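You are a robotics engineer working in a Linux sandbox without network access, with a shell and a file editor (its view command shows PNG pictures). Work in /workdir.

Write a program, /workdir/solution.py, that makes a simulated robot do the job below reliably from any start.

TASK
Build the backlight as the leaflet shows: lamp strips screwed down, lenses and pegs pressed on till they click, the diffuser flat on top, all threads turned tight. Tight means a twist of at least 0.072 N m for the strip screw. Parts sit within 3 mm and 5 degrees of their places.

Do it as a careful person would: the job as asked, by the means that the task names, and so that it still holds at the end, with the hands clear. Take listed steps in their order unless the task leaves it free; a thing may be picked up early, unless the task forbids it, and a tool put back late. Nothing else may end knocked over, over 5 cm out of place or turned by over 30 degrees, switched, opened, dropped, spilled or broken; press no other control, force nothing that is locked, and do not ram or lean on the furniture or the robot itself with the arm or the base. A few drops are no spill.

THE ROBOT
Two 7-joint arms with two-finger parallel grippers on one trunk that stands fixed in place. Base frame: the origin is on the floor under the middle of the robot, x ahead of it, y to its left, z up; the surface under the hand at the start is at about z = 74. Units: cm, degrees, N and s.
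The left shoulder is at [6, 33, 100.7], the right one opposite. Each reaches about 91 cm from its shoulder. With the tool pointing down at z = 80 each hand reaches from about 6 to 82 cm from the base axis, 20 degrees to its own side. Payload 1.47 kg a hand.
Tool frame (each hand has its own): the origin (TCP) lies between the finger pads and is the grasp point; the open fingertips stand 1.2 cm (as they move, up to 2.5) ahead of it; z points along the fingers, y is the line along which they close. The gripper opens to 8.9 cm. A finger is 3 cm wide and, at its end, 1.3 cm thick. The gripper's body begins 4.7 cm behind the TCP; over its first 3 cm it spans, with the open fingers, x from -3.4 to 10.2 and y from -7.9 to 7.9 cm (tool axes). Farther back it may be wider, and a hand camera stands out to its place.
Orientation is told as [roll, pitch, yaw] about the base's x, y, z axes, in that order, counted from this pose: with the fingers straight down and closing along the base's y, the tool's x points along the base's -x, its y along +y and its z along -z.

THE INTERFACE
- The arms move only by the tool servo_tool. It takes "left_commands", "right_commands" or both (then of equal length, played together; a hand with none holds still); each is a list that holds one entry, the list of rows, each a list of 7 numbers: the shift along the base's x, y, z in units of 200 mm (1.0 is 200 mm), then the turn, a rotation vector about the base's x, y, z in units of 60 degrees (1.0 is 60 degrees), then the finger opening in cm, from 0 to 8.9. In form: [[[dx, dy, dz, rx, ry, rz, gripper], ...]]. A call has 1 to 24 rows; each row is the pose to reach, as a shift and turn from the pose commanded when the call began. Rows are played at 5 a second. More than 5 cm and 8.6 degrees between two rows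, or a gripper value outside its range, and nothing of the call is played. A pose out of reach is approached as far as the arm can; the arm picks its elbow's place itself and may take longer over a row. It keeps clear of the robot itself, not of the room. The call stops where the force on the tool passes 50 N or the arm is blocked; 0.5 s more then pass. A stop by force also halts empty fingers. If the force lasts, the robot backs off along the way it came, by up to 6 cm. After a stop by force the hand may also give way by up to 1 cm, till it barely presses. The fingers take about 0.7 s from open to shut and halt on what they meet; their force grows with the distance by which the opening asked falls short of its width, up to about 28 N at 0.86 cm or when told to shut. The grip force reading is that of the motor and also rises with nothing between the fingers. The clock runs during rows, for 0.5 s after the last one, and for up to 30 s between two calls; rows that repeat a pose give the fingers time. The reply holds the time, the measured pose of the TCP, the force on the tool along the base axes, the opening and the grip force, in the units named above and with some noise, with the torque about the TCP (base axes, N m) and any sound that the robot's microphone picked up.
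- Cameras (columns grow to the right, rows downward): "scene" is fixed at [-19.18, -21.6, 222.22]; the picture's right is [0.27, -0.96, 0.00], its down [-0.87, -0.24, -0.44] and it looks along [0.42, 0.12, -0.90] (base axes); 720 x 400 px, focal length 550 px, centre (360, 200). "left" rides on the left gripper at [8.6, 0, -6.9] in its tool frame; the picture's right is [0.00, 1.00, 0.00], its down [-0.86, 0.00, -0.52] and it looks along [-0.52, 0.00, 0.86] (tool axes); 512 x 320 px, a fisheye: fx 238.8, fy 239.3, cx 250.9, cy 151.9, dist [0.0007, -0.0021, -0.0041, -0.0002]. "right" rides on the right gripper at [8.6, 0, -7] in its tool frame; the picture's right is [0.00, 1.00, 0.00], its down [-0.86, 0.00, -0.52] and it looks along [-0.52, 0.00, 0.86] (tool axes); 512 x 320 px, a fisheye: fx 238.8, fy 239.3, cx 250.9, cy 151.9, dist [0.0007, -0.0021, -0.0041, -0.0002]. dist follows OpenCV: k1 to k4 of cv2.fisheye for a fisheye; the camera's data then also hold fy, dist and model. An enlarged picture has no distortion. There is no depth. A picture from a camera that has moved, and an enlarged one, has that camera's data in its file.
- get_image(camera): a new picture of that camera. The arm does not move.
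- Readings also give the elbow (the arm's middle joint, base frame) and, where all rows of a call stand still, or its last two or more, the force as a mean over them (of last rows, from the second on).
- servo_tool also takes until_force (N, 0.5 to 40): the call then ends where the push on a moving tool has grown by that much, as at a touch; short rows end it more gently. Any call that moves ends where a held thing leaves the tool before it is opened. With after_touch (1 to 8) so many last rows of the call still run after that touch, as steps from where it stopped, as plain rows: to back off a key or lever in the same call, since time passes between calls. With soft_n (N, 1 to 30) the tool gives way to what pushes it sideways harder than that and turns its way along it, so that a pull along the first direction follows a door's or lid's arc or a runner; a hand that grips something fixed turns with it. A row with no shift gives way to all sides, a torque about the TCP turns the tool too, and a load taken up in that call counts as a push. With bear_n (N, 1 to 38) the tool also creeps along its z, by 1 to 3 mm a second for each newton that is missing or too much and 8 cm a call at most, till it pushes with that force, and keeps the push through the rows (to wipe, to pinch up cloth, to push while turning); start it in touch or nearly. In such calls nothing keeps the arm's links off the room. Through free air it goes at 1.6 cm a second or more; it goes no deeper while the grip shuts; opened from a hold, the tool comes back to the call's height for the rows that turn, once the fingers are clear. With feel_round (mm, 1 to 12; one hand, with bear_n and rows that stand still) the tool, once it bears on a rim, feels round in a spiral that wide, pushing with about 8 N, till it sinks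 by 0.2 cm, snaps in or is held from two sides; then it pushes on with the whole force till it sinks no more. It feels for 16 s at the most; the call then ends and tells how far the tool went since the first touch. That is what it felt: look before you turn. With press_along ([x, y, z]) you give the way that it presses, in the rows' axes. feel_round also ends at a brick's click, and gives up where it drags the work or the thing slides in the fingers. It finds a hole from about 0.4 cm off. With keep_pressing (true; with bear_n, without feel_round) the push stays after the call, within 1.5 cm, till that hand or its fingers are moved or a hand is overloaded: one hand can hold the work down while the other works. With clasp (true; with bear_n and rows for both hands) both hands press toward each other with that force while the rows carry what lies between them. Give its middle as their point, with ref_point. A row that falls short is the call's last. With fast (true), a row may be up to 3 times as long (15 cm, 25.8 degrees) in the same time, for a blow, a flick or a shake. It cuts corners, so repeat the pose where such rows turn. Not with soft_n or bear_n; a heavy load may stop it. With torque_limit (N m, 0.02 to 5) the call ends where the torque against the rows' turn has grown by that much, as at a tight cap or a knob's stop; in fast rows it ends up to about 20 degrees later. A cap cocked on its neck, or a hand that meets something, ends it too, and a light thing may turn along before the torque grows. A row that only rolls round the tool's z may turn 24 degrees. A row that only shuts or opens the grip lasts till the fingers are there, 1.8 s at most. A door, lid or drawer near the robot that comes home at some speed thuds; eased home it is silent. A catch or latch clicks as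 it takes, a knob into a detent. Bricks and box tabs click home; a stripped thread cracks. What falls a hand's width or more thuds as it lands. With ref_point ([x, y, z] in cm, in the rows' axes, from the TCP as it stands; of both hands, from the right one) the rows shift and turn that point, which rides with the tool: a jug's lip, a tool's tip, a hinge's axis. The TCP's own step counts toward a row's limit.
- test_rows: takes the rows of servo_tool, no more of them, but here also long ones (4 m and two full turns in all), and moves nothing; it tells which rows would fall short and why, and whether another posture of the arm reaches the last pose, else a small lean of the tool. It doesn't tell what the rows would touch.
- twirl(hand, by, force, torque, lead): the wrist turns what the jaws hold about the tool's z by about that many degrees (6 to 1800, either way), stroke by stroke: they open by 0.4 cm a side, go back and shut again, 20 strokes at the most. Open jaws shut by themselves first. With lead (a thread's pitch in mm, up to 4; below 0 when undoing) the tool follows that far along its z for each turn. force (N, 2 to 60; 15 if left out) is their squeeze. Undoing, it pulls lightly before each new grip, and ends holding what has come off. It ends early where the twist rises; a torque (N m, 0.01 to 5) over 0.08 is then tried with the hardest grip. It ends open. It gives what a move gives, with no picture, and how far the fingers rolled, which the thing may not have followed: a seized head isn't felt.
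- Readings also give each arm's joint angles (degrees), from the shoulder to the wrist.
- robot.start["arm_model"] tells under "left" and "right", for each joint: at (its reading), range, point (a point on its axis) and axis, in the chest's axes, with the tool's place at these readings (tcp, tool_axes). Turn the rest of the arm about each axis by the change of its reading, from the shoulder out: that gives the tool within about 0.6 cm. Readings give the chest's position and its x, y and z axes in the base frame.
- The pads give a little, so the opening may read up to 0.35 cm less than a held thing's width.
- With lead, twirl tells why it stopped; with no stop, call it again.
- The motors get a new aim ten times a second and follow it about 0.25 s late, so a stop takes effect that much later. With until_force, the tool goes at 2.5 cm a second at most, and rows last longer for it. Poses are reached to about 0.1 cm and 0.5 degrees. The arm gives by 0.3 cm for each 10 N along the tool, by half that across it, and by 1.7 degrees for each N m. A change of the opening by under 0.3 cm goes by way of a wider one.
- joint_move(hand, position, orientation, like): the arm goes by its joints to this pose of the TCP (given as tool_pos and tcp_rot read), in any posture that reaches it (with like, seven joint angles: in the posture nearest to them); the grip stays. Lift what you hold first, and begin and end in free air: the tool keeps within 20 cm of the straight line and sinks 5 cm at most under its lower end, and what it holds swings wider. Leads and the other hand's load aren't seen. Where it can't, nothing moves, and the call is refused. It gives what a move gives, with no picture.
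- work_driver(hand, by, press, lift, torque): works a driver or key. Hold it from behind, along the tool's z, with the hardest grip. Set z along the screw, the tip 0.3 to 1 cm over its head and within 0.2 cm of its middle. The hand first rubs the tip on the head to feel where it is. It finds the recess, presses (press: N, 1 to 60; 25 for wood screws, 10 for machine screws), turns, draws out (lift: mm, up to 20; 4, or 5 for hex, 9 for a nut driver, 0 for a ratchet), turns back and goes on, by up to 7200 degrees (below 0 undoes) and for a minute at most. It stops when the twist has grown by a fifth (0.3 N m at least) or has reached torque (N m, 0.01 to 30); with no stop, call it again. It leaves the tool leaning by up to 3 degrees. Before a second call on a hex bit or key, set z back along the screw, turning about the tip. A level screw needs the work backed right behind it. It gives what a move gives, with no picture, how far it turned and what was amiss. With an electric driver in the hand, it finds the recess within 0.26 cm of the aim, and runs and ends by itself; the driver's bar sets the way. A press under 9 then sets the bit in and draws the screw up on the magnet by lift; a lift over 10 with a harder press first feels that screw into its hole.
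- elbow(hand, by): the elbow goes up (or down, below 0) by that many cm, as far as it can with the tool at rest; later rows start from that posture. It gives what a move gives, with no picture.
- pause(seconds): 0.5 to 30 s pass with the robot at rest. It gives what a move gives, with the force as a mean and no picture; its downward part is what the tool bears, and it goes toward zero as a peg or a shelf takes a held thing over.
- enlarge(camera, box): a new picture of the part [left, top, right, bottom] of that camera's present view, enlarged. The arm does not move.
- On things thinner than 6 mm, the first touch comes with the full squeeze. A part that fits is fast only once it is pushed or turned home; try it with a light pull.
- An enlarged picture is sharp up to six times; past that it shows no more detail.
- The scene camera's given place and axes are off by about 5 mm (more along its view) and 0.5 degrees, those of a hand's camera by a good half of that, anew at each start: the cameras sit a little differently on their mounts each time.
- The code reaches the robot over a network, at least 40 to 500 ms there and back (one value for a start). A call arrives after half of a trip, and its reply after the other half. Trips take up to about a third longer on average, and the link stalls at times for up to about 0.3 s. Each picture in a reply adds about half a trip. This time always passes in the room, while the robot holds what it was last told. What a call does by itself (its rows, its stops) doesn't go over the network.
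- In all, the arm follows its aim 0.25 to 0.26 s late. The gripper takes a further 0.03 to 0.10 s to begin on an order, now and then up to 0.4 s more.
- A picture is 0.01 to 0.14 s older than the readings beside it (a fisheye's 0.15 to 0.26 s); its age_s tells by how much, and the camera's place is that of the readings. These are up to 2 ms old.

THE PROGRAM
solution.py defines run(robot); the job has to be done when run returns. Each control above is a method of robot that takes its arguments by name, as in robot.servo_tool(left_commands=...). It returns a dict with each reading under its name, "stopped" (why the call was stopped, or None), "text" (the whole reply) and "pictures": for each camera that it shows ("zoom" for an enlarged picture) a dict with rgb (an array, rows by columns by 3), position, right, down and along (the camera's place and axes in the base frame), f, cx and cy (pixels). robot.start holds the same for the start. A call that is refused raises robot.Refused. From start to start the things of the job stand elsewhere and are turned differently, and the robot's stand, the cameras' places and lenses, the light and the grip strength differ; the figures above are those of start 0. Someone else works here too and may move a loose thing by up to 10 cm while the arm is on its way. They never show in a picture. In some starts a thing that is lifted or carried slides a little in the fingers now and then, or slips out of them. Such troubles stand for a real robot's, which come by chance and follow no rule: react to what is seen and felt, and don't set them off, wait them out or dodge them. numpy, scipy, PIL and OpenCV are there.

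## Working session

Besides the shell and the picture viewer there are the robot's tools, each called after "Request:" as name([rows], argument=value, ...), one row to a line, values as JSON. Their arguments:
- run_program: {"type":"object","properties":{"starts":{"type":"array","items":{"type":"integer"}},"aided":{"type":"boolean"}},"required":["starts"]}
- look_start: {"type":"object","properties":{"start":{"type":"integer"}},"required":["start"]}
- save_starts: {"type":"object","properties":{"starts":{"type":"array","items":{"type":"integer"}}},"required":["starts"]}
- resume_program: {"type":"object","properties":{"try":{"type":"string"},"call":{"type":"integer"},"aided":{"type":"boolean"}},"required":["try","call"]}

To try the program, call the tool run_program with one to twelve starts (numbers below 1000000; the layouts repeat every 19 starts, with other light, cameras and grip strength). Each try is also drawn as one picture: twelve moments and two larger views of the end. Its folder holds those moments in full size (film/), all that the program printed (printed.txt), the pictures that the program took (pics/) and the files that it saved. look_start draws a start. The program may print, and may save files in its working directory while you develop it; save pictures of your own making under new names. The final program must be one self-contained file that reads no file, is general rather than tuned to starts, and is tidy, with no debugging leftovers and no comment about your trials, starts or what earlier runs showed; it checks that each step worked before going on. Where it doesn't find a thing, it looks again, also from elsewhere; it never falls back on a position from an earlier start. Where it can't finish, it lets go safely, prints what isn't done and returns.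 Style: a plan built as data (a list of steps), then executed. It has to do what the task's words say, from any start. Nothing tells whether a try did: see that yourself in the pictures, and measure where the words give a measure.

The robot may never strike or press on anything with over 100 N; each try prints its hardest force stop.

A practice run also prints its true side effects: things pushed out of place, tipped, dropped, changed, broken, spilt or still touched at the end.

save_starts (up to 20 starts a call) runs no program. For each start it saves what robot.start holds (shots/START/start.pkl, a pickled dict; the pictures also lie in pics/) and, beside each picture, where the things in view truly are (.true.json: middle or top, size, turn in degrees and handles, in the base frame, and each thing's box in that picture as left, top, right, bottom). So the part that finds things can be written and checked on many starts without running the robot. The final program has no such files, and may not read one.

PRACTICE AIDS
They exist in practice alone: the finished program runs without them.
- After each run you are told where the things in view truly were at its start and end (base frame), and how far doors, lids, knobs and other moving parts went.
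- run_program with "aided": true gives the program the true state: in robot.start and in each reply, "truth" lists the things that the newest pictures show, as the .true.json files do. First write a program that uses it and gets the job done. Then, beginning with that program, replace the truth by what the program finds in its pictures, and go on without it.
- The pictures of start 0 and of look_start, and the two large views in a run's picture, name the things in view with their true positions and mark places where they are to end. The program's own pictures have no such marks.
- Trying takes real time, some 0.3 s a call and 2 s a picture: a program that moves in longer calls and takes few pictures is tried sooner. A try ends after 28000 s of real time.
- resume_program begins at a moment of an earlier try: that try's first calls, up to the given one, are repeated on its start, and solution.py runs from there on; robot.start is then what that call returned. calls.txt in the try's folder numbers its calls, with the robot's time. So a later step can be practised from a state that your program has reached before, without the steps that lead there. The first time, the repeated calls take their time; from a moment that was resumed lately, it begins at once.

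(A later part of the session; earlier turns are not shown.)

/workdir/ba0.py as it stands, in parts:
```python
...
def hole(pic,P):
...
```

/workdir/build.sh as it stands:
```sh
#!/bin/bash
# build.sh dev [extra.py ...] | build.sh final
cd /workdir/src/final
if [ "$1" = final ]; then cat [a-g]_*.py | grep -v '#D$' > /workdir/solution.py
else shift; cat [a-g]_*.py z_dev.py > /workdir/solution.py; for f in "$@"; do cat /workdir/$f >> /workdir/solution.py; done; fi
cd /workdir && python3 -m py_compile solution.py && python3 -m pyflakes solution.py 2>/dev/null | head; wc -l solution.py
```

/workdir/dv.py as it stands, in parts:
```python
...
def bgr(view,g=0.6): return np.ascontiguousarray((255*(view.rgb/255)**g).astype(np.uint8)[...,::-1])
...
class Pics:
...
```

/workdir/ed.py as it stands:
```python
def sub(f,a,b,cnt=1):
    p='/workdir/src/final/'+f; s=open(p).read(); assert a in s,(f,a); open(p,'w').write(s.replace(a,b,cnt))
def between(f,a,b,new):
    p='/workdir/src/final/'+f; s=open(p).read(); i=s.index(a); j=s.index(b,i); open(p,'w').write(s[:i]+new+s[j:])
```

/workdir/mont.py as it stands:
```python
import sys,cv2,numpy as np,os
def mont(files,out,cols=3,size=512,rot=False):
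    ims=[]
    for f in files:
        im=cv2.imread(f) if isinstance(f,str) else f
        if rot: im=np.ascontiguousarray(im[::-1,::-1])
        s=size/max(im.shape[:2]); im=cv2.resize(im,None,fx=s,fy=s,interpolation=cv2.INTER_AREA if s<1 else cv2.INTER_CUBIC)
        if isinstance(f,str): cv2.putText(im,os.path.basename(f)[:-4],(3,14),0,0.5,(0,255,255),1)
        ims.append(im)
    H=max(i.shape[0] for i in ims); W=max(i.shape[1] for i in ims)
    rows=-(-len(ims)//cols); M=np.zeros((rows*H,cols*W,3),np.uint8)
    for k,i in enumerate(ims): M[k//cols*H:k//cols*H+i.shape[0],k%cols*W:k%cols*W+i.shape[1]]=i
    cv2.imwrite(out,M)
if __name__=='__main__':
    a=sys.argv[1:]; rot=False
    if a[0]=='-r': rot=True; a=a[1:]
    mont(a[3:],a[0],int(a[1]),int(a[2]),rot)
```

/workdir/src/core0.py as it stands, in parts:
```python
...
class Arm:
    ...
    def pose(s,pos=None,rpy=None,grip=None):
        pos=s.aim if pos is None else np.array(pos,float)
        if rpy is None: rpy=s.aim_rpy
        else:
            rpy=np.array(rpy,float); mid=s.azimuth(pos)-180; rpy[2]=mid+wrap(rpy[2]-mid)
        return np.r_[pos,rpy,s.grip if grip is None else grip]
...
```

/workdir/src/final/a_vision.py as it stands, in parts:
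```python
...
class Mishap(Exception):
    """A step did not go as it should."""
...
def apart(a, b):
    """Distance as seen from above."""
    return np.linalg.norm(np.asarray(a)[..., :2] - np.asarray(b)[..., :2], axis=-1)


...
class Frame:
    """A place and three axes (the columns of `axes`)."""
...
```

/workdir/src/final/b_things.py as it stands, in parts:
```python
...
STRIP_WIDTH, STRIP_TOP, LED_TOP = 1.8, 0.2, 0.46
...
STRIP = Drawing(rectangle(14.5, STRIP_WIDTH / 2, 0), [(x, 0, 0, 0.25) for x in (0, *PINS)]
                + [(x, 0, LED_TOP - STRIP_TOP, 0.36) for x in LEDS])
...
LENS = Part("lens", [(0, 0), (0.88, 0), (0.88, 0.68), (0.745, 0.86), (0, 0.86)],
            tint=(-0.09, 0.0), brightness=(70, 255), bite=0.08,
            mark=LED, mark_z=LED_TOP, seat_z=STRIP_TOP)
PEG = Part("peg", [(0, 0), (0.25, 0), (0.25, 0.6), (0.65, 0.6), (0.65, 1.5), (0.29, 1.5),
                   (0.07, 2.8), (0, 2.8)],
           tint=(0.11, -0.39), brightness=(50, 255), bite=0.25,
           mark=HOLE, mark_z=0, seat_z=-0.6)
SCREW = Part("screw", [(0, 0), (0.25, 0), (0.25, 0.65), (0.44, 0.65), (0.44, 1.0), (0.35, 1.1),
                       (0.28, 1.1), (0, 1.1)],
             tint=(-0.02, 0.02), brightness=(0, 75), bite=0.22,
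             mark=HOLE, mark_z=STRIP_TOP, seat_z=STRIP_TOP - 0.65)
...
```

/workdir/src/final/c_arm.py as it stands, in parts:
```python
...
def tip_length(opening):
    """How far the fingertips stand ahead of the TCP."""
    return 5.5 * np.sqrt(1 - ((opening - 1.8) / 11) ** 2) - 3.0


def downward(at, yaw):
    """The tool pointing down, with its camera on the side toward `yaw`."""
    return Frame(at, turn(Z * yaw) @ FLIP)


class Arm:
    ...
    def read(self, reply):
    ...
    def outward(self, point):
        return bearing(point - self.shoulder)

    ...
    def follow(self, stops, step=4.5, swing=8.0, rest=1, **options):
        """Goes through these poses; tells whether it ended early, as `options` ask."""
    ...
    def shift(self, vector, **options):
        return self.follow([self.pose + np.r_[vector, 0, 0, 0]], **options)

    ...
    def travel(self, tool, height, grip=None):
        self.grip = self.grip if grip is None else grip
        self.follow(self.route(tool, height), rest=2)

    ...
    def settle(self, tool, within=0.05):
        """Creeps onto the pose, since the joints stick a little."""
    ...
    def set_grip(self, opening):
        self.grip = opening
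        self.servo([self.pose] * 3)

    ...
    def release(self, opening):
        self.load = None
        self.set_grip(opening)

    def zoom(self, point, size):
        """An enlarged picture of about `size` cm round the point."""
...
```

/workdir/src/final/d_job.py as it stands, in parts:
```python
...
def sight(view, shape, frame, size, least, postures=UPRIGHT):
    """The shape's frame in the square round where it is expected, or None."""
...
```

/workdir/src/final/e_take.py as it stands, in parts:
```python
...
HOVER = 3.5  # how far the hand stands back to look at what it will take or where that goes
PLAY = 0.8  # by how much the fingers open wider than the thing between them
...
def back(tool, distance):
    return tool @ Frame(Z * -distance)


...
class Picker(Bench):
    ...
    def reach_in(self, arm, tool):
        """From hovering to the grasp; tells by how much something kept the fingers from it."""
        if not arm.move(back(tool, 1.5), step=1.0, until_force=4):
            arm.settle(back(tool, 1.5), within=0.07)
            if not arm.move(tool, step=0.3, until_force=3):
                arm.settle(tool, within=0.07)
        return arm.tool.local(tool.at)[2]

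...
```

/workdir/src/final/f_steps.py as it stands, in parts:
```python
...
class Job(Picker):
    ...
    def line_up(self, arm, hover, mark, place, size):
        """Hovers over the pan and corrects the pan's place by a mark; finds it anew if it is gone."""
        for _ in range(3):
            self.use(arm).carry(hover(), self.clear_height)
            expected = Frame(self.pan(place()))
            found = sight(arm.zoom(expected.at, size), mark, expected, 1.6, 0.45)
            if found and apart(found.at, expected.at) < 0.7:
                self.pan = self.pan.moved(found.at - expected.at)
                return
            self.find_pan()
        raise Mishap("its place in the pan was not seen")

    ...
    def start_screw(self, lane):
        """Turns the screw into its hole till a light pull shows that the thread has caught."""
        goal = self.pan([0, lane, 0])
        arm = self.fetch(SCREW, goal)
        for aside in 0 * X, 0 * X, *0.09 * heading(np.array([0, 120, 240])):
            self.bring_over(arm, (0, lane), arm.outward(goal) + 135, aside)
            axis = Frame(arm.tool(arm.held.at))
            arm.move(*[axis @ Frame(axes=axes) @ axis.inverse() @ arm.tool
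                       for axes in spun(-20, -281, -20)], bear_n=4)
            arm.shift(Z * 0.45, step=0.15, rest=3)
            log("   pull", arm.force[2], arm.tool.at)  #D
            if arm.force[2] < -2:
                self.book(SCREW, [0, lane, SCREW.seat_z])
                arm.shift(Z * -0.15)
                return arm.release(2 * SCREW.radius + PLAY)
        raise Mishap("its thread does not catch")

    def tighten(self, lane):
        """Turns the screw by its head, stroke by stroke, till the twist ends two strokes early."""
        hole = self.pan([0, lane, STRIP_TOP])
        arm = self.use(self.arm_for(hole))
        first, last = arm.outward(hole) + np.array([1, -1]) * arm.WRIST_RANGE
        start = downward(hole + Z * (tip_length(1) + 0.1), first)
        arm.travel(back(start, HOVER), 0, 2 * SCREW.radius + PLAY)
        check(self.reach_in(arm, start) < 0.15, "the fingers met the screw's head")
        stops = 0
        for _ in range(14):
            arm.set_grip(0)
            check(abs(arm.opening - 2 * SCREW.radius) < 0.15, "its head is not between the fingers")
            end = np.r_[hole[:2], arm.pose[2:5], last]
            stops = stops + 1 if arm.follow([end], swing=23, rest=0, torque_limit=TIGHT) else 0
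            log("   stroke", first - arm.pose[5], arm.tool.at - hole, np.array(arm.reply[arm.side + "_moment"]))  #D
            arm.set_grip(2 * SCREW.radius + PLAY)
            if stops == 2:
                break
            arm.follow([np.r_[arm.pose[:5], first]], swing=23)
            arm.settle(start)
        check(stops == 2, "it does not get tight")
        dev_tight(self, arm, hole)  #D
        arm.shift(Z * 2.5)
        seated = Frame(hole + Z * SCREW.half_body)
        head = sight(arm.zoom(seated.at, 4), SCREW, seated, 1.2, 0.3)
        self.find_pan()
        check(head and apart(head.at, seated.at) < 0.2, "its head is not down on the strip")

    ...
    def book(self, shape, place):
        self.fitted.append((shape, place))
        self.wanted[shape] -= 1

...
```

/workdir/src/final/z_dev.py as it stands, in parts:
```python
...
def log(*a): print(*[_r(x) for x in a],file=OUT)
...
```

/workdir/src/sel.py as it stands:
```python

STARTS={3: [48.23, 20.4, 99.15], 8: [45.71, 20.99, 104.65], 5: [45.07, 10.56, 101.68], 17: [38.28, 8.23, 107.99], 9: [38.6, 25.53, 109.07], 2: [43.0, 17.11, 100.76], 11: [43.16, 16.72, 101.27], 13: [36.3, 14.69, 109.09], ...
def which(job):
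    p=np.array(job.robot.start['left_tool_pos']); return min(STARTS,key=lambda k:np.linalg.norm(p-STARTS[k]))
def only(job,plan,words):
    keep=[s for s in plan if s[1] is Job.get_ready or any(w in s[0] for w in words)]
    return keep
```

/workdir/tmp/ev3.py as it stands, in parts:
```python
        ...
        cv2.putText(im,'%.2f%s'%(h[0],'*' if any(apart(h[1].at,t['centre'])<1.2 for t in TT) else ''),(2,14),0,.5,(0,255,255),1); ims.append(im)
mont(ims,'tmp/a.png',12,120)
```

```bash
cd /workdir; for s in 2 5 15; do echo "=== $s"; awk '/== press a lens/{p=1} p' runs/027_start$s/out.txt | grep -E 'identify|MISHAP|RECOVER|grasp [a-z]|blocked' | sed -e 's/, /,/g; s/^   //; s/\.0\b//g; s/ TRUE.*//; s/grasp //; s/offset/o/; s/w 1.76 //; s/refused/rf/' | cut -c1-110 | awk '/^identify/{printf "\n"} {printf "%s; ", $0}' | cut -c1-800; echo; done
```

```text
=== 2

identify lens [83] [0.98] [47.48,31.05,74.56] y0 t180; move yaw -90 lean 0 o -0.9 risk 2.53 rf 0; 
identify lens [85] [0.77] [39.9,-6.8,75.52] y0 t180; tumble yaw -10 lean 0 o -1.2 risk 0.12 rf 0; fit yaw 30 lean 0 o 0 risk 0.42 rf 0; 
identify lens [90] [0.98] [34.57,29.56,74.56] y0 t0; fit yaw 90 lean 0 o -0.6 risk 0.91 rf 0; 
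identify lens [94] [0.97] [47.93,19.93,74.84] y0 t0; fit yaw -50 lean 0 o 0.3 risk 1.8 rf 0; blocked [0.07,-0.03,0.71] 75.38; fit yaw -10 lean 0 o -0.9 risk 3.53 rf 0; blocked [-0.08,0.02,0.73] 75.38; move yaw 90 lean -25 o -1.3 risk 4.46 rf 0; blocked [0.01,-0.05,0.44] 74.99; move yaw -50 lean -25 o -1.3 risk 5.32 rf 0; blocked [0.01,0.03,0.89] 75.36; move yaw -140 lean -25 o -1.3 risk 6.15 rf 0; blocked [-0,0.14,0.82] 75.57; move yaw -170 lean -25 o -1.3 risk 6.51 rf 0; blocked [0.03,0.01,0.56] 75.34; !! MISHAP press a lens on the fingers met something beside it; 
identify lens [105] [0.96] [48,19.96,74.84] y0 t0; move yaw -110 lean -25 o -1.3 risk 8.21 rf 0; blocked [-0.08,0.16,0.97] 75.55; move yaw 30 lean -25 o -1.3 risk 8.87 rf 0; blocked [-0.01,0.09,1.04] 75.57; move yaw 120 lean -25 o -1.3 risk 9.58 rf 0; blocked [-0.17,-0.1,0.49] 75.33; move yaw -20 lean -25 o -1.3 risk 10.23 rf 0; blocked [-0.07,0.05,1.11] 75.35; move yaw 70 lean -25 o -1.3 risk 11.74 rf 0; blocked [-0.09,-0.02,0.65] 75.31; move yaw -80 lean -25 o -1.3 risk 12.2 rf 0; !! MISHAP press a lens on the fingers met something beside it; 
identify lens [116] [0.97] [48.12,19.93,74.56] y0 t0; move yaw 150 lean -25 o -1.3 risk 12.8 rf 1; blocked [0.02,-0.02,0.91] 75.35; move yaw 10 lean -25 o -1.3 risk 13.3 rf 0; blocked [0.08,-0.09,1.14] 75.59; move yaw -60 lean -25 o -1.3 risk 14.57 rf 1; blocked [-0.11,0.12,0.51] 75.33; move yaw 50 lean -25 o -1.3 risk 15.12 rf 0; blocked [-0.03,-0.04,1.29] 75.37; move yaw 100 lean -25 o -1.3 risk 16.46 rf 0; move yaw 100 lean -25 o -1.3 risk 17.33 rf 0; blocked [-0.05,0.15,1.68] 75.36; !! MISHAP press a lens on the fingers met something beside it; 
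identify lens [127] [0.97] [48.24,20.14,74.56] y0 t0; move yaw -10 lean -25 o -1.3 risk 17.43 rf 0; blocked [-0.02,-0.02,0.92] 75.36; move yaw -40 lean -25 o -1.3 risk 18.19 rf 0; blocked [-0.01,0.02,0.97] 75.34; move yaw 80 lean -25 o -1.3 risk 19.5 rf 2; blocked [-0.07,0.12,0.64] 75.12; move yaw 160 lean -25 o -1.3 risk 19.69 rf 1; blocked [0.02,0.01,0.79] 75.34; move yaw 120 lean -25 o -1.3 risk 21.01 rf 0; !! MISHAP press a lens on the right arm fell short; !! RECOVER the right arm fell short; 

=== 5

identify lens [72] [0.98] [41.45,24.37,74.56] y0 t0; fit yaw 90 lean 0 o -0.6 risk 1 rf 0; 
identify lens [76] [0.98] [62.36,20.03,74.56] y0 t0; fit yaw 0 lean 0 o -0.3 risk 1.53 rf 0; 
identify lens [80] [0.98] [49.86,15.25,74.84] y0 t0; fit yaw -130 lean 0 o 0 risk 1.91 rf 0; blocked [0.04,-0.04,0.78] 75.39; fit yaw -90 lean 0 o 0.9 risk 3.7 rf 0; blocked [0.07,0.05,1] 75.62; move yaw -170 lean -25 o -1.3 risk 4.89 rf 0; blocked [-0.01,-0.12,0.89] 75.36; move yaw -20 lean -25 o -1.3 risk 5.54 rf 0; blocked [0.06,0.03,0.98] 75.34; move yaw -130 lean -25 o -1.3 risk 6.46 rf 0; blocked [-0.01,-0.03,0.72] 75.23; move yaw -90 lean -25 o -1.3 risk 7.2 rf 0; blocked [-0.03,0.07,0.4] 74.67; !! MISHAP press a lens on the fingers met something beside it; 
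identify lens [91] [0.99] [49.93,15.28,74.84] y0 t0; move yaw 60 lean -25 o -1.3 risk 8.02 rf 2; blocked [-0,-0.03,0.92] 75.35; move yaw 130 lean -25 o -1.3 risk 8.55 rf 0; blocked [0.04,-0.02,1.16] 75.56; move yaw 20 lean -25 o -1.3 risk 9.47 rf 0; blocked [-0.05,-0.02,1.04] 75.38; move yaw -50 lean -25 o -1.3 risk 10.57 rf 0; move yaw -50 lean -25 o -1.3 risk 11.52 rf 0; blocked [0.03,0.09,1.88] 75.13; move yaw 110 lean -25 o -1.3 risk 12.67 rf 0; blocked [-0.04,-0.01,0.14] 75.54; !! MISHAP press a lens on the fingers met something beside it; 
identify lens [102] [0.98] [50.28,15.12,74.84] y0 t0; move yaw -10 lean -25 o -1.3 risk 11.99 rf 0; blocked [-0.11,0.03,0.96] 75.35; move yaw 40 lean -25 o -1.3 risk 13.59 rf 0; blocked [-0.03,0.05,1.11] 75.35; move yaw -70 lean -25 o -1.3 risk 14.29 rf 0; move yaw -70 lean -25 o -1.3 risk 14.82 rf 1; blocked [-0.03,0.03,1.28] 75.55; move yaw 80 lean -25 o -1.3 risk 15.74 rf 0; blocked [0.02,-0,1.85] 75.36; move yaw 170 lean -25 o -1.3 risk 16.89 rf 0; !! MISHAP press a lens on the fingers met something beside it; !! RECOVER the right arm fell short; !! MISHAP press a lens on the right arm fell short; !! RECOVER the right arm fell short; 

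=== 15

identify lens [81] [0.99] [47.21,40.79,74.56] y0 t180; move yaw 90 lean 0 o 0.6 risk 2.56 rf 0; fit yaw 90 lean 0 o 0.6 risk 1.13 rf 0; 
identify lens [86] [0.97] [27.28,29.99,74.56] y0 t0; fit yaw 180 lean 0 o -0.6 risk 0.74 rf 0; 
identify lens [90] [0.99] [44.6,27.73,74.84] y0 t0; fit yaw 100 lean 0 o 0 risk 0.53 rf 0; blocked [0.1,-0.08,0.52] 75.15; fit yaw -30 lean 0 o 0.3 risk 2.18 rf 0; 
identify lens [95] [0.96] [27.4,19.8,74.56] y0 t0; move yaw 140 lean -45 o -1.3 risk 3.14 rf 52; blocked [-0.13,-0.02,0.57] 74.71; move yaw 100 lean -25 o -1.3 risk 4.28 rf 60; blocked [-0.12,0.03,0.59] 74.76; move yaw 70 lean -25 o -1.3 risk 5.23 rf 53; blocked [-0.14,0.11,0.63] 74.75; move yaw 120 lean -25 o -1.3 risk 7.22 rf 74; blocked [-0.05,-0.03,0.64] 74.77; move yaw 60 lean -45 o -1.3 risk 8.63 rf 75; move yaw 60 lean -45 o -1.3 risk 9.05 rf 66; blocked [-0.08,0.09,0.83] 74.71; !! MISHAP press a lens on the fingers met something beside it; 
identify lens [106] [0.97] [27.39,19.8,74.56] y0 t0; move yaw 90 lean -25 o -1.3 risk 9.98 rf 75; blocked [-0.06,0.02,0.71] 74.74; move yaw 140 lean -45 o -1.3 risk 12.04 rf 77; blocked [0.02,-0.02,0.72] 74.73; move yaw 110 lean -25 o -1.3 risk 13.32 rf 76; blocked [-0.07,-0.02,0.57] 74.72; move yaw 80 lean -25 o -1.3 risk 14.76 rf 77; blocked [0.04,0.13,0.71] 74.76; move yaw 130 lean -25 o -1.3 risk 15.97 rf 77; blocked [0.01,-0.08,0.59] 74.75; move yaw 60 lean -45 o -1.3 risk 17.7 rf 76; blocked [-0.09,-0.07,0.46] 74.7; !! MISHAP press a lens on the fingers met something beside it; 
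identify lens [117] [0.98] [27.4,19.8,74.56] y0 t0; move yaw 100 lean -25 o -1.3 risk 20.15 rf 77; blocked [-0.08,-0.04,0.65] 74.78; move yaw 130 lean -25 o -1.3 risk 21.64 rf 77; blocked [-0.07,0.02,0.66] 74.75; move yaw 70 lean -25 o -1.3 risk 23.02 rf 77; blocked [0.05,0.14,0.61] 74.73; move yaw 90 lean -45 o -1.3 risk 24.99 rf 77; blocked [0.06,0.17,0.76] 74.67; move yaw 140 lean -45 o -1.3 risk 26.11 rf 77; blocked [-0.12,-0.11,0.68] 74.7; move yaw 60 lean -45 o -1.3 risk 27.52 rf 77; blocked [-0.06,0.03,0.54] 74.7; !! MISHAP press a lens on the fingers met something beside it; 
identify lens [128] [0.98] [27.39,19.81,74.56] y0 t0; move yaw 110 lean -25 o -1.3 risk 28.41 rf 77; blocked [-0.03,-0.06,0.63] 74.75; move yaw 120 lean -45 o -1.3 risk 31.18 rf 77; blocked [-0.14,-0.11,0.63] 74.74; move yaw 80 lean -25 o -1.3 risk 32.2 rf 77; blocked [0.11,0.05,0.66] 74.76; move yaw 140 lean -45 o -1.3 risk 34.43 rf 77; blocked [-0.1,-0.03,0.75] 74.7; move yaw 60 lean -45 o -1.3 risk 35.48 rf 77; blocked [-0.01,-0.04,0.55] 74.72; move yaw 90 lean -25 o -1.3 risk 36.57 rf 77; blocked [-0.08,-0.01,0.65] 74.76; !! MISHAP press a lens on the fingers met something beside it; 
```

```bash
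cd /workdir; cat dv.py | head -40; RAW=1 python3 - <<'E'
import sys
from dv import *
ims=[]
for run,ids in (('027_start2',[83,94,95]),('027_start5',[80,81]),('027_start15',[90,95,96]),('027_start0',[45])):
    P=Pics(run)
    for i in ids:
        im=bgr(P[i]); cv2.putText(im,f'{run[4:]} {i}',(4,22),0,.8,(0,255,255),2); ims.append(im)
mont(ims,'tmp/a.png',3,430)
E
```

```text
import sys,pickle,glob,time,os; sys.path.insert(0,'/workdir')
for _f in sorted(glob.glob('/workdir/src/final/[a-f]_*.py')): exec(compile(open(_f).read(),_f,'exec'))
from mont import mont
def log(*a): pass
def note(*a): pass
def bgr(view,g=0.6): return np.ascontiguousarray((255*(view.rgb/255)**g).astype(np.uint8)[...,::-1])
def draw(view,shape,frame,im=None,col=(0,0,255),g=0.6):
    im=bgr(view,g) if im is None else im
    P,_=shape.edges(frame.local(view.camera.at))
    for u,v in view.project(frame(P)):
        if abs(u)<2000 and abs(v)<2000: cv2.circle(im,(int(u*16),int(v*16)),18,col,-1,cv2.LINE_AA,4)
    return im
def loadall(f):
    out=[]
    if not os.path.exists(f): return out
    with open(f,'rb') as h:
        while True:
            try: out.append(pickle.load(h))
            except Exception: return out
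def rundir(run): return glob.glob(f'/workdir/runs/{run}')[0] if '_' in run else run
class Pics:
    def __init__(s,run): s.d={p['id']:p for p in loadall(rundir(run)+'/pics.pkl')}; s.fits=loadall(rundir(run)+'/fits.pkl')
    def __getitem__(s,i):
        p=dict(s.d[i]); p['rgb']=cv2.imdecode(p['rgb'],1); return View(p,p['fix'] if np.ndim(p['fix']) else np.zeros(6))
def shape_of(n): return Drawing(circles=[(*h,.25) for h in PAN_HOLES]) if n=='PAN_MARKS' else globals()[n.upper()]
```

View /workdir/tmp/a.png

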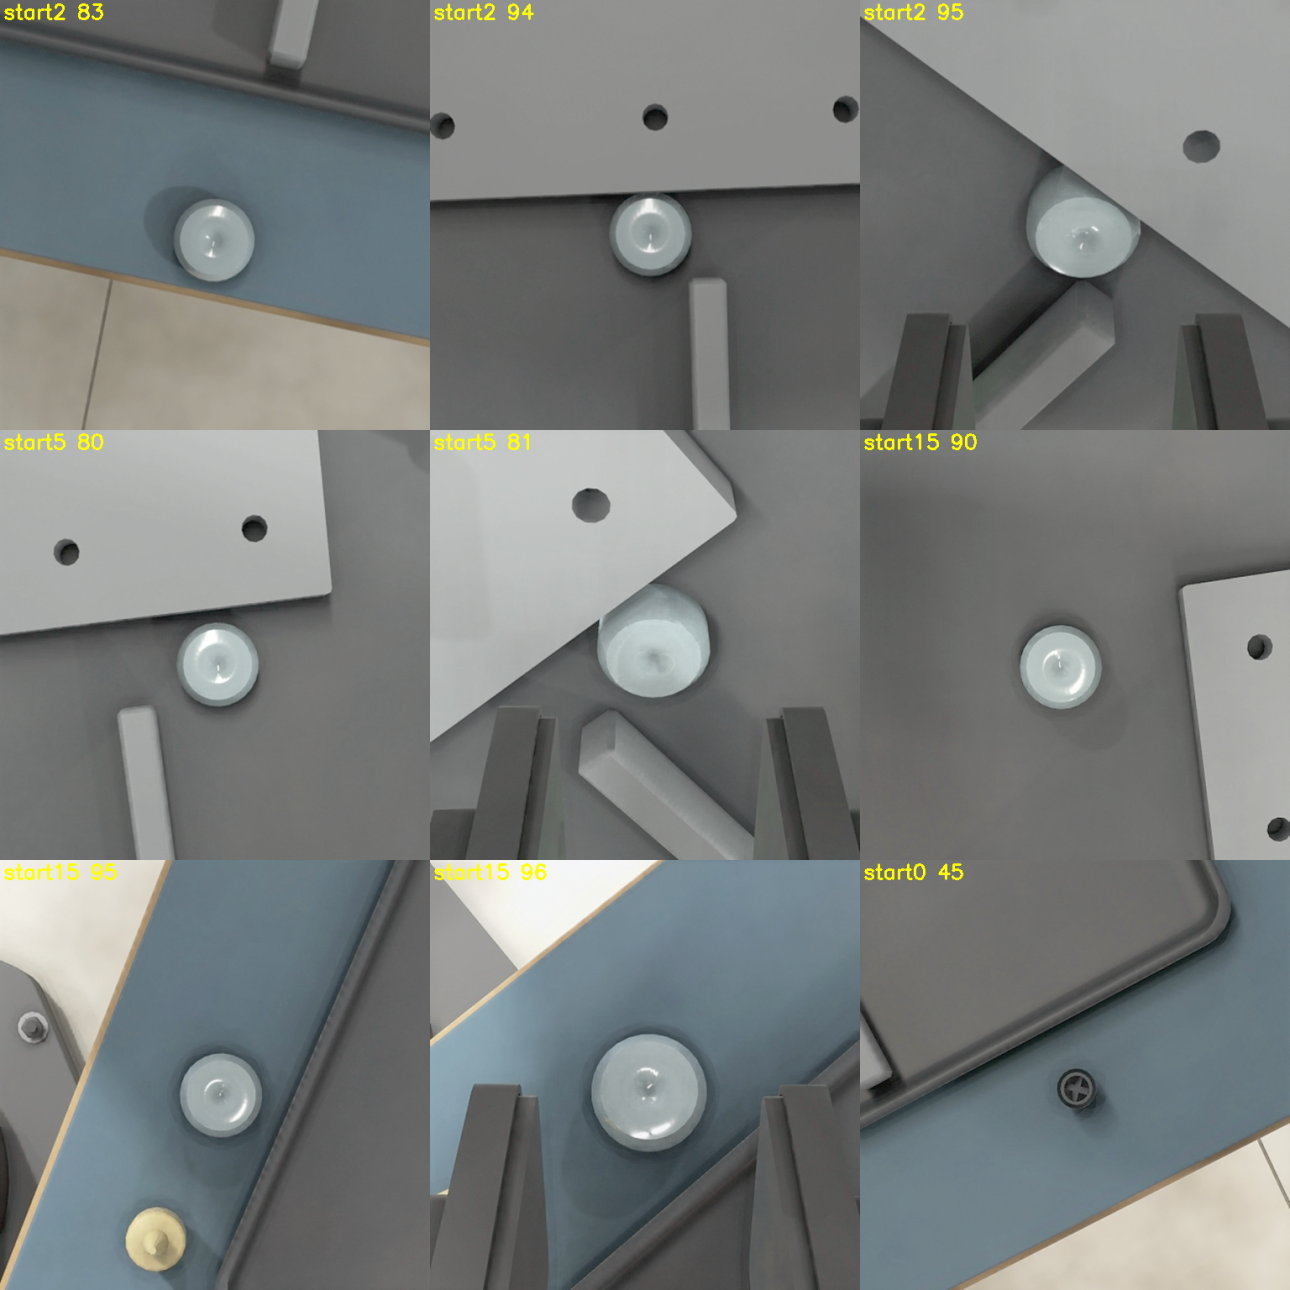

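```bash
cd /workdir; for s in 0 12; do echo "=== $s"; awk '/== press a lens/{p=1} p' runs/027_start$s/out.txt | grep -E 'identify|MISHAP|RECOVER|grasp |blocked|hover.*t[1-9][0-9]|left the tool|thud' | sed -e 's/, /,/g; s/^   //; s/\.0\b//g; s/TRUE/T/; s/grasp //; s/offset/o/; s/w 1.76 //; s/refused/rf/; s/ lens//' | cut -c1-110 | awk '/^identify/{printf "\n"} {printf "%s; ", $0}' | cut -c1-620; echo; done; grep -h -B1 'hover lens' runs/027_start*/out.txt | grep fits | sed 's/.*fits //; s/ //g' | tr '\n' ' ' | cut -c1-3000
```

```text
=== 0

identify [66] [0.97] [49.41,34.4,74.56] y0 t0 T [49.5,34.4] [74,74.9] 59 0; fit yaw -90 lean 0 o 0.6 risk 0.91 rf 0; 1.75 1.76 [0.62,0,2.52]; 
identify [70] [0.97] [43.37,33.96,74.56] y0 t0 T [43.4,34] [74,74.9] -55 0; fit yaw -90 lean 0 o 0.9 risk 1.02 rf 0; 1.77 1.76 [0.9,0,2.46]; 
identify [74] [0.98] [31.47,23.77,74.84] y0 t0 T [31.5,23.8] [74.4,75.3] 164 0; fit yaw -80 lean 0 o -1.2 risk 0.55 rf 0; 1.76 1.76 [-1.19,0,2.47]; 
identify [78] [0.99] [22.42,18.33,74.56] y0 t180 T [22.4,18.4] [74,74.9] -49 0; tumble yaw -170 lean 0 o -1.2 risk 1.58 rf 0; fit yaw 180 lean 0 o -0.6 risk 1.21 rf 0; hover [78,80] [0.98,0.81] [22.42,18.31,74.35] y0 t180 d [0,-0.01,-0.02] T [22.4,18.4] [74,74.9] -49 0; tumble yaw -170 lean 0 o -1.2 risk 1.57 rf 0; hover [78,81] [0.98,0.81] [22.43,18.31,74.37] y0 t180 d [0,0,0.02] T [22.4,18.4] [74,74.9] -49 0; 1.77 1.76 [-1.15,-0,2.16]; 
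identify [82] [0.6] [37.62,-2.87,75.24] y0 t180 T [37.7,-2.8] [74.6,77] -174 79; tumble yaw -10 lean 0 o -1.2 risk 0.43 rf 0; fit yaw -10 lean 0 o 0 risk 0.16 rf 0; 0.92 1.76 [-0.01,0,2.42]; !! MISHAP press a on the fingers did not shut on the thing as they should; 
identify [89] [0.97] [45.92,9.24,74.84] y0 t0 T [45.9,9.3] [74,74.9] -82 0; fit yaw -80 lean 0 o 0 risk 2.13 rf 0; blocked [0.05,-0.01,0.56] 74.79; fit yaw 60 lean 0 o -0.6 risk 4.01 rf 0; blocked [0.01,0.04,0.56] 74.8; move yaw 90 lean -25 o -1.3 risk 5.9 rf 0; blocked [-0.05,0,0.19] 74.25; fit yaw 130 lean 0 o -1.2 risk 7.75 rf 0; blocked [0.02,0.01,0.54] 74.82; fit yaw 80 lean 0 o 0 risk 9.81 rf 1; blocked [-0.15,0,0.59] 74.82; move yaw 10 lean -25 o -1.3 risk 11.19 rf 0; blocked [-0.06,0.03,3.36] 77.14; !! MISHAP press a on the fingers met something beside it; 
identify [100] [0.98] [45.95,9.24,74.84] y0 t0 T [45.9,9.3] [74,74.9] -82 0; move yaw 100 lean -25 o -1.3 risk 10.68 rf 0; blocked [0.01,0.07,0.18] 74.35; move yaw 170 lean -25 o -1.3 risk 12.61 rf 0; blocked [0.03,-0.15,2.62] 76.4; move yaw 40 lean -25 o -1.3 risk 14.68 rf 1; blocked [0.26,0.06,3.25] 77.03; move yaw 80 lean -25 o -1.3 risk 15.54 rf 2; blocked [-0.11,0.05,0.3] 74.39; move yaw 150 lean -25 o -1.3 risk 16.69 rf 3; blocked [-0,-0.08,0.79] 74.74; move yaw 0 lean -25 o -1.3 risk 17.69 rf 3; blocked [0.12,0.08,0.38] 74.36; !! MISHAP press a on the fingers met something beside it; 
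identify [111] [0.95] [42.42,-1.78,75.52] y0 t180 T [42.3,-1.7] [75.1,76] 56 0; !! MISHAP press a on it is not where it was seen; 

=== 12

identify [83] [0.99] [46.87,30.66,74.56] y0 t180 T [46.9,30.7] [74,74.9] 59 0; move yaw -90 lean 0 o -0.6 risk 2.43 rf 0; fit yaw -90 lean 0 o -0.6 risk 0.98 rf 0; 1.77 1.76 [-0.56,-0,2.44]; 
identify [88] [0.97] [33.77,29.97,74.56] y0 t0 T [33.7,30] [74,74.9] -111 0; fit yaw -90 lean 0 o 0 risk 0.73 rf 0; 1.81 1.76 [0.01,0,2.38]; > l {} [33.51,4.84,82.18,-0.1,0,-89.4] F [-0.9,-0.4,0] w 0.68 STOP stopped in row 11 (left hand): the held thi; !! MISHAP press a on the left hand lost what it held; > l {'until_force': 15} [33.59,5.13,85.2,-0.1,0,-89.2] F [-0.2,-0.4,-0.3] w 0.68  heard: thud,thud; 
identify [94] [0.97] [28.66,29.49,74.56] y0 t0 T [28.6,29.5] [74,74.9] -86 0; fit yaw 90 lean 0 o -0.6 risk 0.85 rf 0; 1.8 1.76 [-0.65,-0,2.38]; 
identify [98] [0.98] [33.79,17.74,74.84] y0 t0 T [33.7,17.8] [74.4,75.3] -80 0; fit yaw 90 lean 0 o 0 risk 0.37 rf 0; 1.78 1.76 [-0.06,0,2.38]; 
identify [102] [0.99] [22.19,14.08,74.56] y0 t180 T [22.1,14.1] [74,74.9] 11 0; tumble yaw 140 lean 0 o -1.2 risk 1.74 rf 0; fit yaw 180 lean 0 o -0.3 risk 1.17 rf 0; hover [102,104] [0.98,0.82] [22.18,14.07,74.31] y0 t180 d [0,-0,-0.01] T [22.1,14.1] [74,74.9] 11 0; tumble yaw -160 lean 0 o -1.2 risk 1.73 rf 0; hover [102,105] [0.98,0.82] [22.18,14.07,74.31] y0 t180 d [0,0,-0] T [22.1,14.1] [74,74.9] 11 0; 1.76 1.76 [-1.2,0,2.2]; 
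identify [106] [0.45] [37.58,-7.72,75.24] y0 t0 T [37.5,-7.7] [74.7,76.8] 7 90; !! MISHAP press a on it is not where it was seen; 
identify [111] [0.96] [27.41,13.48,74.84] y0 t0 T [27.3,13.5] [74.4,75.3] 90 0; fit yaw 170 lean 0 o 0 risk 0.75 rf 0; 1.79 1.76 [-0.04,0,2.37]; 
identify [115] [0.9] [60.17,12.14,74.84] y0 t180 T [60.3,12.2] [74.4,75.9] -179 20; move yaw -130 lean -25 o -1.3 risk 3.25 rf 0; hover [115,116] [0.96,0.78] [60.19,12.12,75.25] y0 t180 d [0.01,-0.02,0.41] T [60.3,12.2] [74.4,75.9] -179 20; 1.81 1.76 [-1.32,0,2.16]; 
identify [117] [0.5] [37.72,-7.71,75.52] y0 t180 T [37.5,-7.8] [74.7,76.8] 6 90; !! MISHAP press a on it is not where it was seen; 
identify [122] [0.98] [37.39,-5.04,75.52] y0 t180 T [37.3,-5] [74.9,75.8] 87 180; tumble yaw -80 lean 0 o -1.2 risk 0.27 rf 0; hover [122,123] [0.98,0.81] [37.38,-5.05,75.53] y0 t180 d [-0.01,-0,0.01] T [37.3,-5] [74.9,75.8] 87 180; 1.82 1.76 [-1.2,0,2.14]; 
identify [124] [0.98] [37.82,-6.87,75.52] y0 t180 T [37.8,-6.9] [74.9,75.8] -102 180; !! MISHAP press a on it is not where it was seen; 
identify [129] [0.98] [39.28,-3.32,75.52] y0 t180 T [39.2,-3.3] [74.9,75.8] -131 180; tumble yaw 170 lean 0 o -1.2 risk 0.21 rf 0; hover [129,130] [0.98,0.77] [39.27,-3.33,75.44] y0 t180 d [-0,-0.01,-0.08] T [39.2,-3.3] [74.9,75.8] -131 180; 1.76 1.76 [-1.16,0,2.2]; 
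identify [131] [0.97] [37.85,-6.88,75.52] y0 t180 T [37.8,-6.8] [74.9,75.8] -102 180; !! MISHAP press a on it is not where it was seen; 
identify [136] [0.97] [37.93,-5.1,75.52] y0 t180 T [37.8,-5] [74.9,75.8] 154 180; tumble yaw 100 lean 0 o -1.2 risk 0.19 rf 0; hover [136,137] [0.97,0.93] [37.91,-5.1,75.43] y0 t180 d [-0.02,-0,-0.1] T [37.8,-5] [74.9,75.8] 154 180; 1.76 1.76 [-1.2,-0,2.15]; 
identify [138] [0.98] [37.82,-6.83,75.52] y0 t180 T [37.7,-6.8] [74.9,75.8] -102 180; !! MISHAP press a on it is not where it was seen; 

[(0,0.92),(1,0.92),(180,0.92)] [(0,0.94),(1,0.94),(180,0.93)] [(0,0.93),(1,0.93),(180,0.92)] [(180,0.9),(0,0.86),(4,0.87)] [(0,0.86),(4,0.88),(180,0.9)] [(180,0.9),(0,0.85),(4,0.86)] [(180,0.45),(0,0.43),(19,0.43)] [(0,0.42),(10,0.41),(180,0.46)] [(0,0.78),(2,0.76),(180,0.71)] [(0,0.89),(2,0.87),(180,0.85)] [(0,0.89),(1,0.89),(180,0.88)] [(0,0.9),(2,0.89),(180,0.87)] [(0,0.92),(0,0.92),(180,0.9)] [(0,0.91),(2,0.92),(180,0.89)] [(0,0.94),(1,0.94),(180,0.95)] [(0,0.91),(2,0.9),(180,0.89)] [(0,0.94),(1,0.94),(180,0.95)] [(0,0.91),(1,0.92),(180,0.93)] [(0,0.93),(2,0.92),(180,0.91)] [(0,0.93),(2,0.93),(180,0.9)] [(180,0.85),(0,0.84),(22,0.8)] [(0,0.84),(20,0.8),(180,0.87)] [(0,0.89),(2,0.9),(180,0.9)] [(0,0.75),(25,0.66),(180,0.69)] [(0,0.89),(2,0.9),(180,0.9)] [(0,0.89),(2,0.9),(180,0.84)] [(0,0.93),(1,0.94),(180,0.91)] [(0,0.91),(2,0.91),(180,0.88)] [(0,0.79),(5,0.82),(180,0.84)] [(180,0.86),(0,0.83),(6,0.83)] [(0,0.79),(6,0.83),(180,0.83)] [(0,0.89),(2,0.89),(180,0.86)] [(180,0.89),(0,0.87),(1,0.87)] [(0,0.87),(4,0.83),(180,0.9)] [(0,0.92),(1,0.92),(180,0.91)] [(0,0.9),(1,0.92),(180,0.89)] [(0,0.92),(1,0.92),(180,0.9)] [(180,0.9),(0,0.88),(2,0.88)] [(0,0.85),(4,0.86),(180,0.9)] [(180,0.9),(0,0.84),(2,0.84)] [(0,0.88),(4,0.9),(180,0.91)] [(180,0.87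),(0,0.69),(15,0.79)] [(180,0.89),(0,0.54),(3,0.54)] [(180,0.88),(0,0.51),(8,0.54)] [(180,0.95),(0,0.59),(5,0.57)] [(180,0.88),(0,0.85),(18,0.82)] [(0,0.86),(19,0.83),(180,0.88)] [(0,0.86),(2,0.86),(180,0.87)] [(0,0.92),(0,0.92),(180,0.89)] [(0,0.95),(1,0.95),(180,0.94)] [(0,0.95),(1,0.95),(180,0.99)] [(0,0.92),(2,0.91),(180,0.95)] [(0,0.92),(1,0.93),(180,0.94)] [(0,0.92),(2,0.92),(180,0.94)] [(0,0.95),(2,0.94),(180,0.99)] [(180,0.99),(0,0.95),(2,0.95)] [(0,0.92),(1,0.92),(180,0.93)] [(0,0.95),(1,0.95),(180,0.99)] [(0,0.92),(2,0.92),(180,0.94)] [(0,0.92),(0,0.92),(180,0.93)] [(0,0.92),(2,0.92),(180,0.95)] [(0,0.95),(2,0.95),(180,0.99)] [(0,0.92),(2,0.93),(180,0.95)] [(0,0.91),(1,0.91),(180,0.94)] [(0,0.92),(2,0.92),(180,0.96)] [(0,0.96),(2,0.96),(180,0.99)] [(0,0.95),(1,0.95),(180,0.98)] [(0,0.95),(3,0.95),(180,0.99)] [(0,0.92),(2,0.92),(180,0.94)] [(0,0.96),(1,0.96),(180,0.99)] [(0,0.93),(2,0.92),(180,0.96)] [(0,0.95),(1,0.94),(180,0.98)] [(0,0.95),(3,0.95),(180,0.99)] [(0,0.92),(1,0.93),(180,0.95)] [(0,0.94),(1,0.94),(180,0.91)] [(0,0.95),(1,0.96),(180,0.94)] [(0,0.94),(1,0.93),(180,0.92)] [(0,0.94),(1,0.94),(180,0.91)] [(0,0.91),(3,0.91),(180,0.9)] [(0,0.88),(2,0.9),(180,0.9)] [(0,0.91),(1,0.91),(180,0.92)] [(0,0.9),(15,0.87),(180,0.85)] [(180,0.86),(0,0.82),(1,0.82)] [(180,0.61),(0,0.67),(3,0.66)] [(0,0.66),(9,0.58),(180,0.59)] [(0,0.92),(1,0.92),(180,0.89)] [(0,0.75),(7,0.77),(180,0.7)] [(0,0.9),(2,0.91),(180,0.88)] [(0,0.93),(3,0.93),(180,0.94)] [(0,0.9),(3,0.91),(180,0.87)] [(0,0.86),(6,0.83),(180,0.85)] [(0,0.94),(4,0.94),(180,0.92)] [(0,0.89),(3,0.9),(180,0.84)] [(0,0.94),(1,0.94),(180,0.92)] [(0,0.94),(3,0.93),(180,0.93)] [(0,0.94),(3,0.93),(180,0.9)] [(0,0.8),(9,0.81),(180,0.78)] [(0,0.75),(18,0
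```

```bash
cd /workdir
python3 - <<'E'
exec(open('ed.py').read())
between('f_steps.py','            arm.shift(Z * 0.45, step=0.15, rest=3)','        raise Mishap("its thread does not catch")','''            for _ in range(3):
                arm.shift(Z * 0.3, step=0.15, rest=3)
                log("   pull", arm.force[2], arm.tool.at)  #D
                if arm.force[2] < -2:
                    self.book(SCREW, [0, lane, SCREW.seat_z])
                    arm.shift(Z * -0.15)
                    return arm.release(2 * SCREW.radius + PLAY)
''')
sub('f_steps.py','swing=23, rest=0, torque','swing=20, rest=0, torque')
sub('f_steps.py','first]], swing=23)','first]], swing=20)')
E
cat > src/t6.py <<'E'
ATTEMPTS=10
def tr(arm,at):
    T=[t for t in arm.zoom(at,5).picture['truth'] if 'screw' in t['name'] and apart(t['centre'],at)<2]
    return [(t['centre'][:2],t['yaw'],t['foot_top_z'][0]) for t in T]
def brief(r): return [l[:110] for l in r['text'].split('\n') if not l.startswith(('left','right','chest','time'))]
def texp(job,lane):
    k=which(job); hole=job.pan([0,lane,STRIP_TOP]); arm=job.active; W=2*SCREW.radius+PLAY
    first,last=arm.outward(hole)+np.array([1,-1])*150
    def low(yaw,h=0.05): return downward(hole+Z*(tip_length(1)+h),yaw)
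    arm.shift(Z*3); arm.travel(back(low(first),HOVER),0,W)
    exp=Frame(hole+Z*0.6); f=sight(arm.zoom(exp.at,4),SCREW,exp,1.6,0.3); hole=hole+(f.at-exp.at)
    job.reach_in(arm,low(first,0.3)); arm.shift(Z*-0.6,step=0.1,until_force=2)
    z0=arm.tool.at[2]; log('X strip touch',z0-hole[2],'hole',hole); hole[2]=z0-tip_length(1)
    def st(tag): log('X',tag,'d',arm.tool.at-hole-Z*tip_length(1),'w',arm.opening,'F',np.array(arm.force),'G',arm.reply[arm.side+'_grip_force'])
    def tw(**kw):
        r=arm.robot.twirl(hand=arm.side,**kw); arm.read(r); arm.grip=W; log('X twirl',kw,brief(r),'d',arm.tool.at-hole-Z*tip_length(1),tr(arm,hole))
    def reset(yaw):
        arm.set_grip(W); arm.shift(Z*0.3); arm.follow([np.r_[hole[:2],arm.pose[2],0,0,yaw]],swing=7); arm.settle(low(yaw,0.3)); arm.shift(Z*-0.6,step=0.1,until_force=1.5)
    if k in (1,2,5,8,10,16):
        for i in range(9):
            arm.set_grip(0); st('shut')
            o=dict(bear_n=2) if k in (1,8,10) else dict(bear_n=5)
            try: arm.follow([np.r_[hole[:2],arm.pose[2:5],last]],swing=20,rest=0,**o)
            except Mishap as m: log('X',m)
            st('turned'); arm.set_grip(W); log('X   ',tr(arm,hole))
            arm.shift(Z*0.15); arm.follow([np.r_[arm.pose[:5],first]],swing=20); arm.settle(low(first))
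    else:
        arm.shift(Z*0.15)
        for i in range(5):
            tw(by=540,force=20 if k in (7,12) else 28,torque=0.08,lead=0.05)
            if arm.reply['stopped']: break
            reset(first-20)
    for tq in .08,.10,.12,.15,.2:
        reset(first-40); tw(by=60,force=60,torque=tq,lead=0.05)
    for tq in .1,.13,.16:
        reset(first-40); arm.set_grip(0); y=arm.pose[5]
        try: s=arm.follow([np.r_[arm.pose[:5],y-60]],swing=4,rest=0,torque_limit=tq)
        except Mishap as m: s=str(m)
        st(f'limit {tq} {s} {y-arm.pose[5]:.0f}'); arm.set_grip(W); log('X   ',tr(arm,hole))
    arm.shift(Z*4)
def dev_filter(job,plan):
    job.wanted[LENS]=job.wanted[PEG]=0; job.wanted[STRIP]=job.wanted[SCREW]=1
    def once(job,lane):
        try: texp(job,lane)
        except Mishap as m: log('X MISHAP',m)
    return [plan[0],plan[1],plan[3],('exp',once,(4.5,))]
E
./build.sh dev src/sel.py src/t6.py
```

```text
1631 solution.py
```

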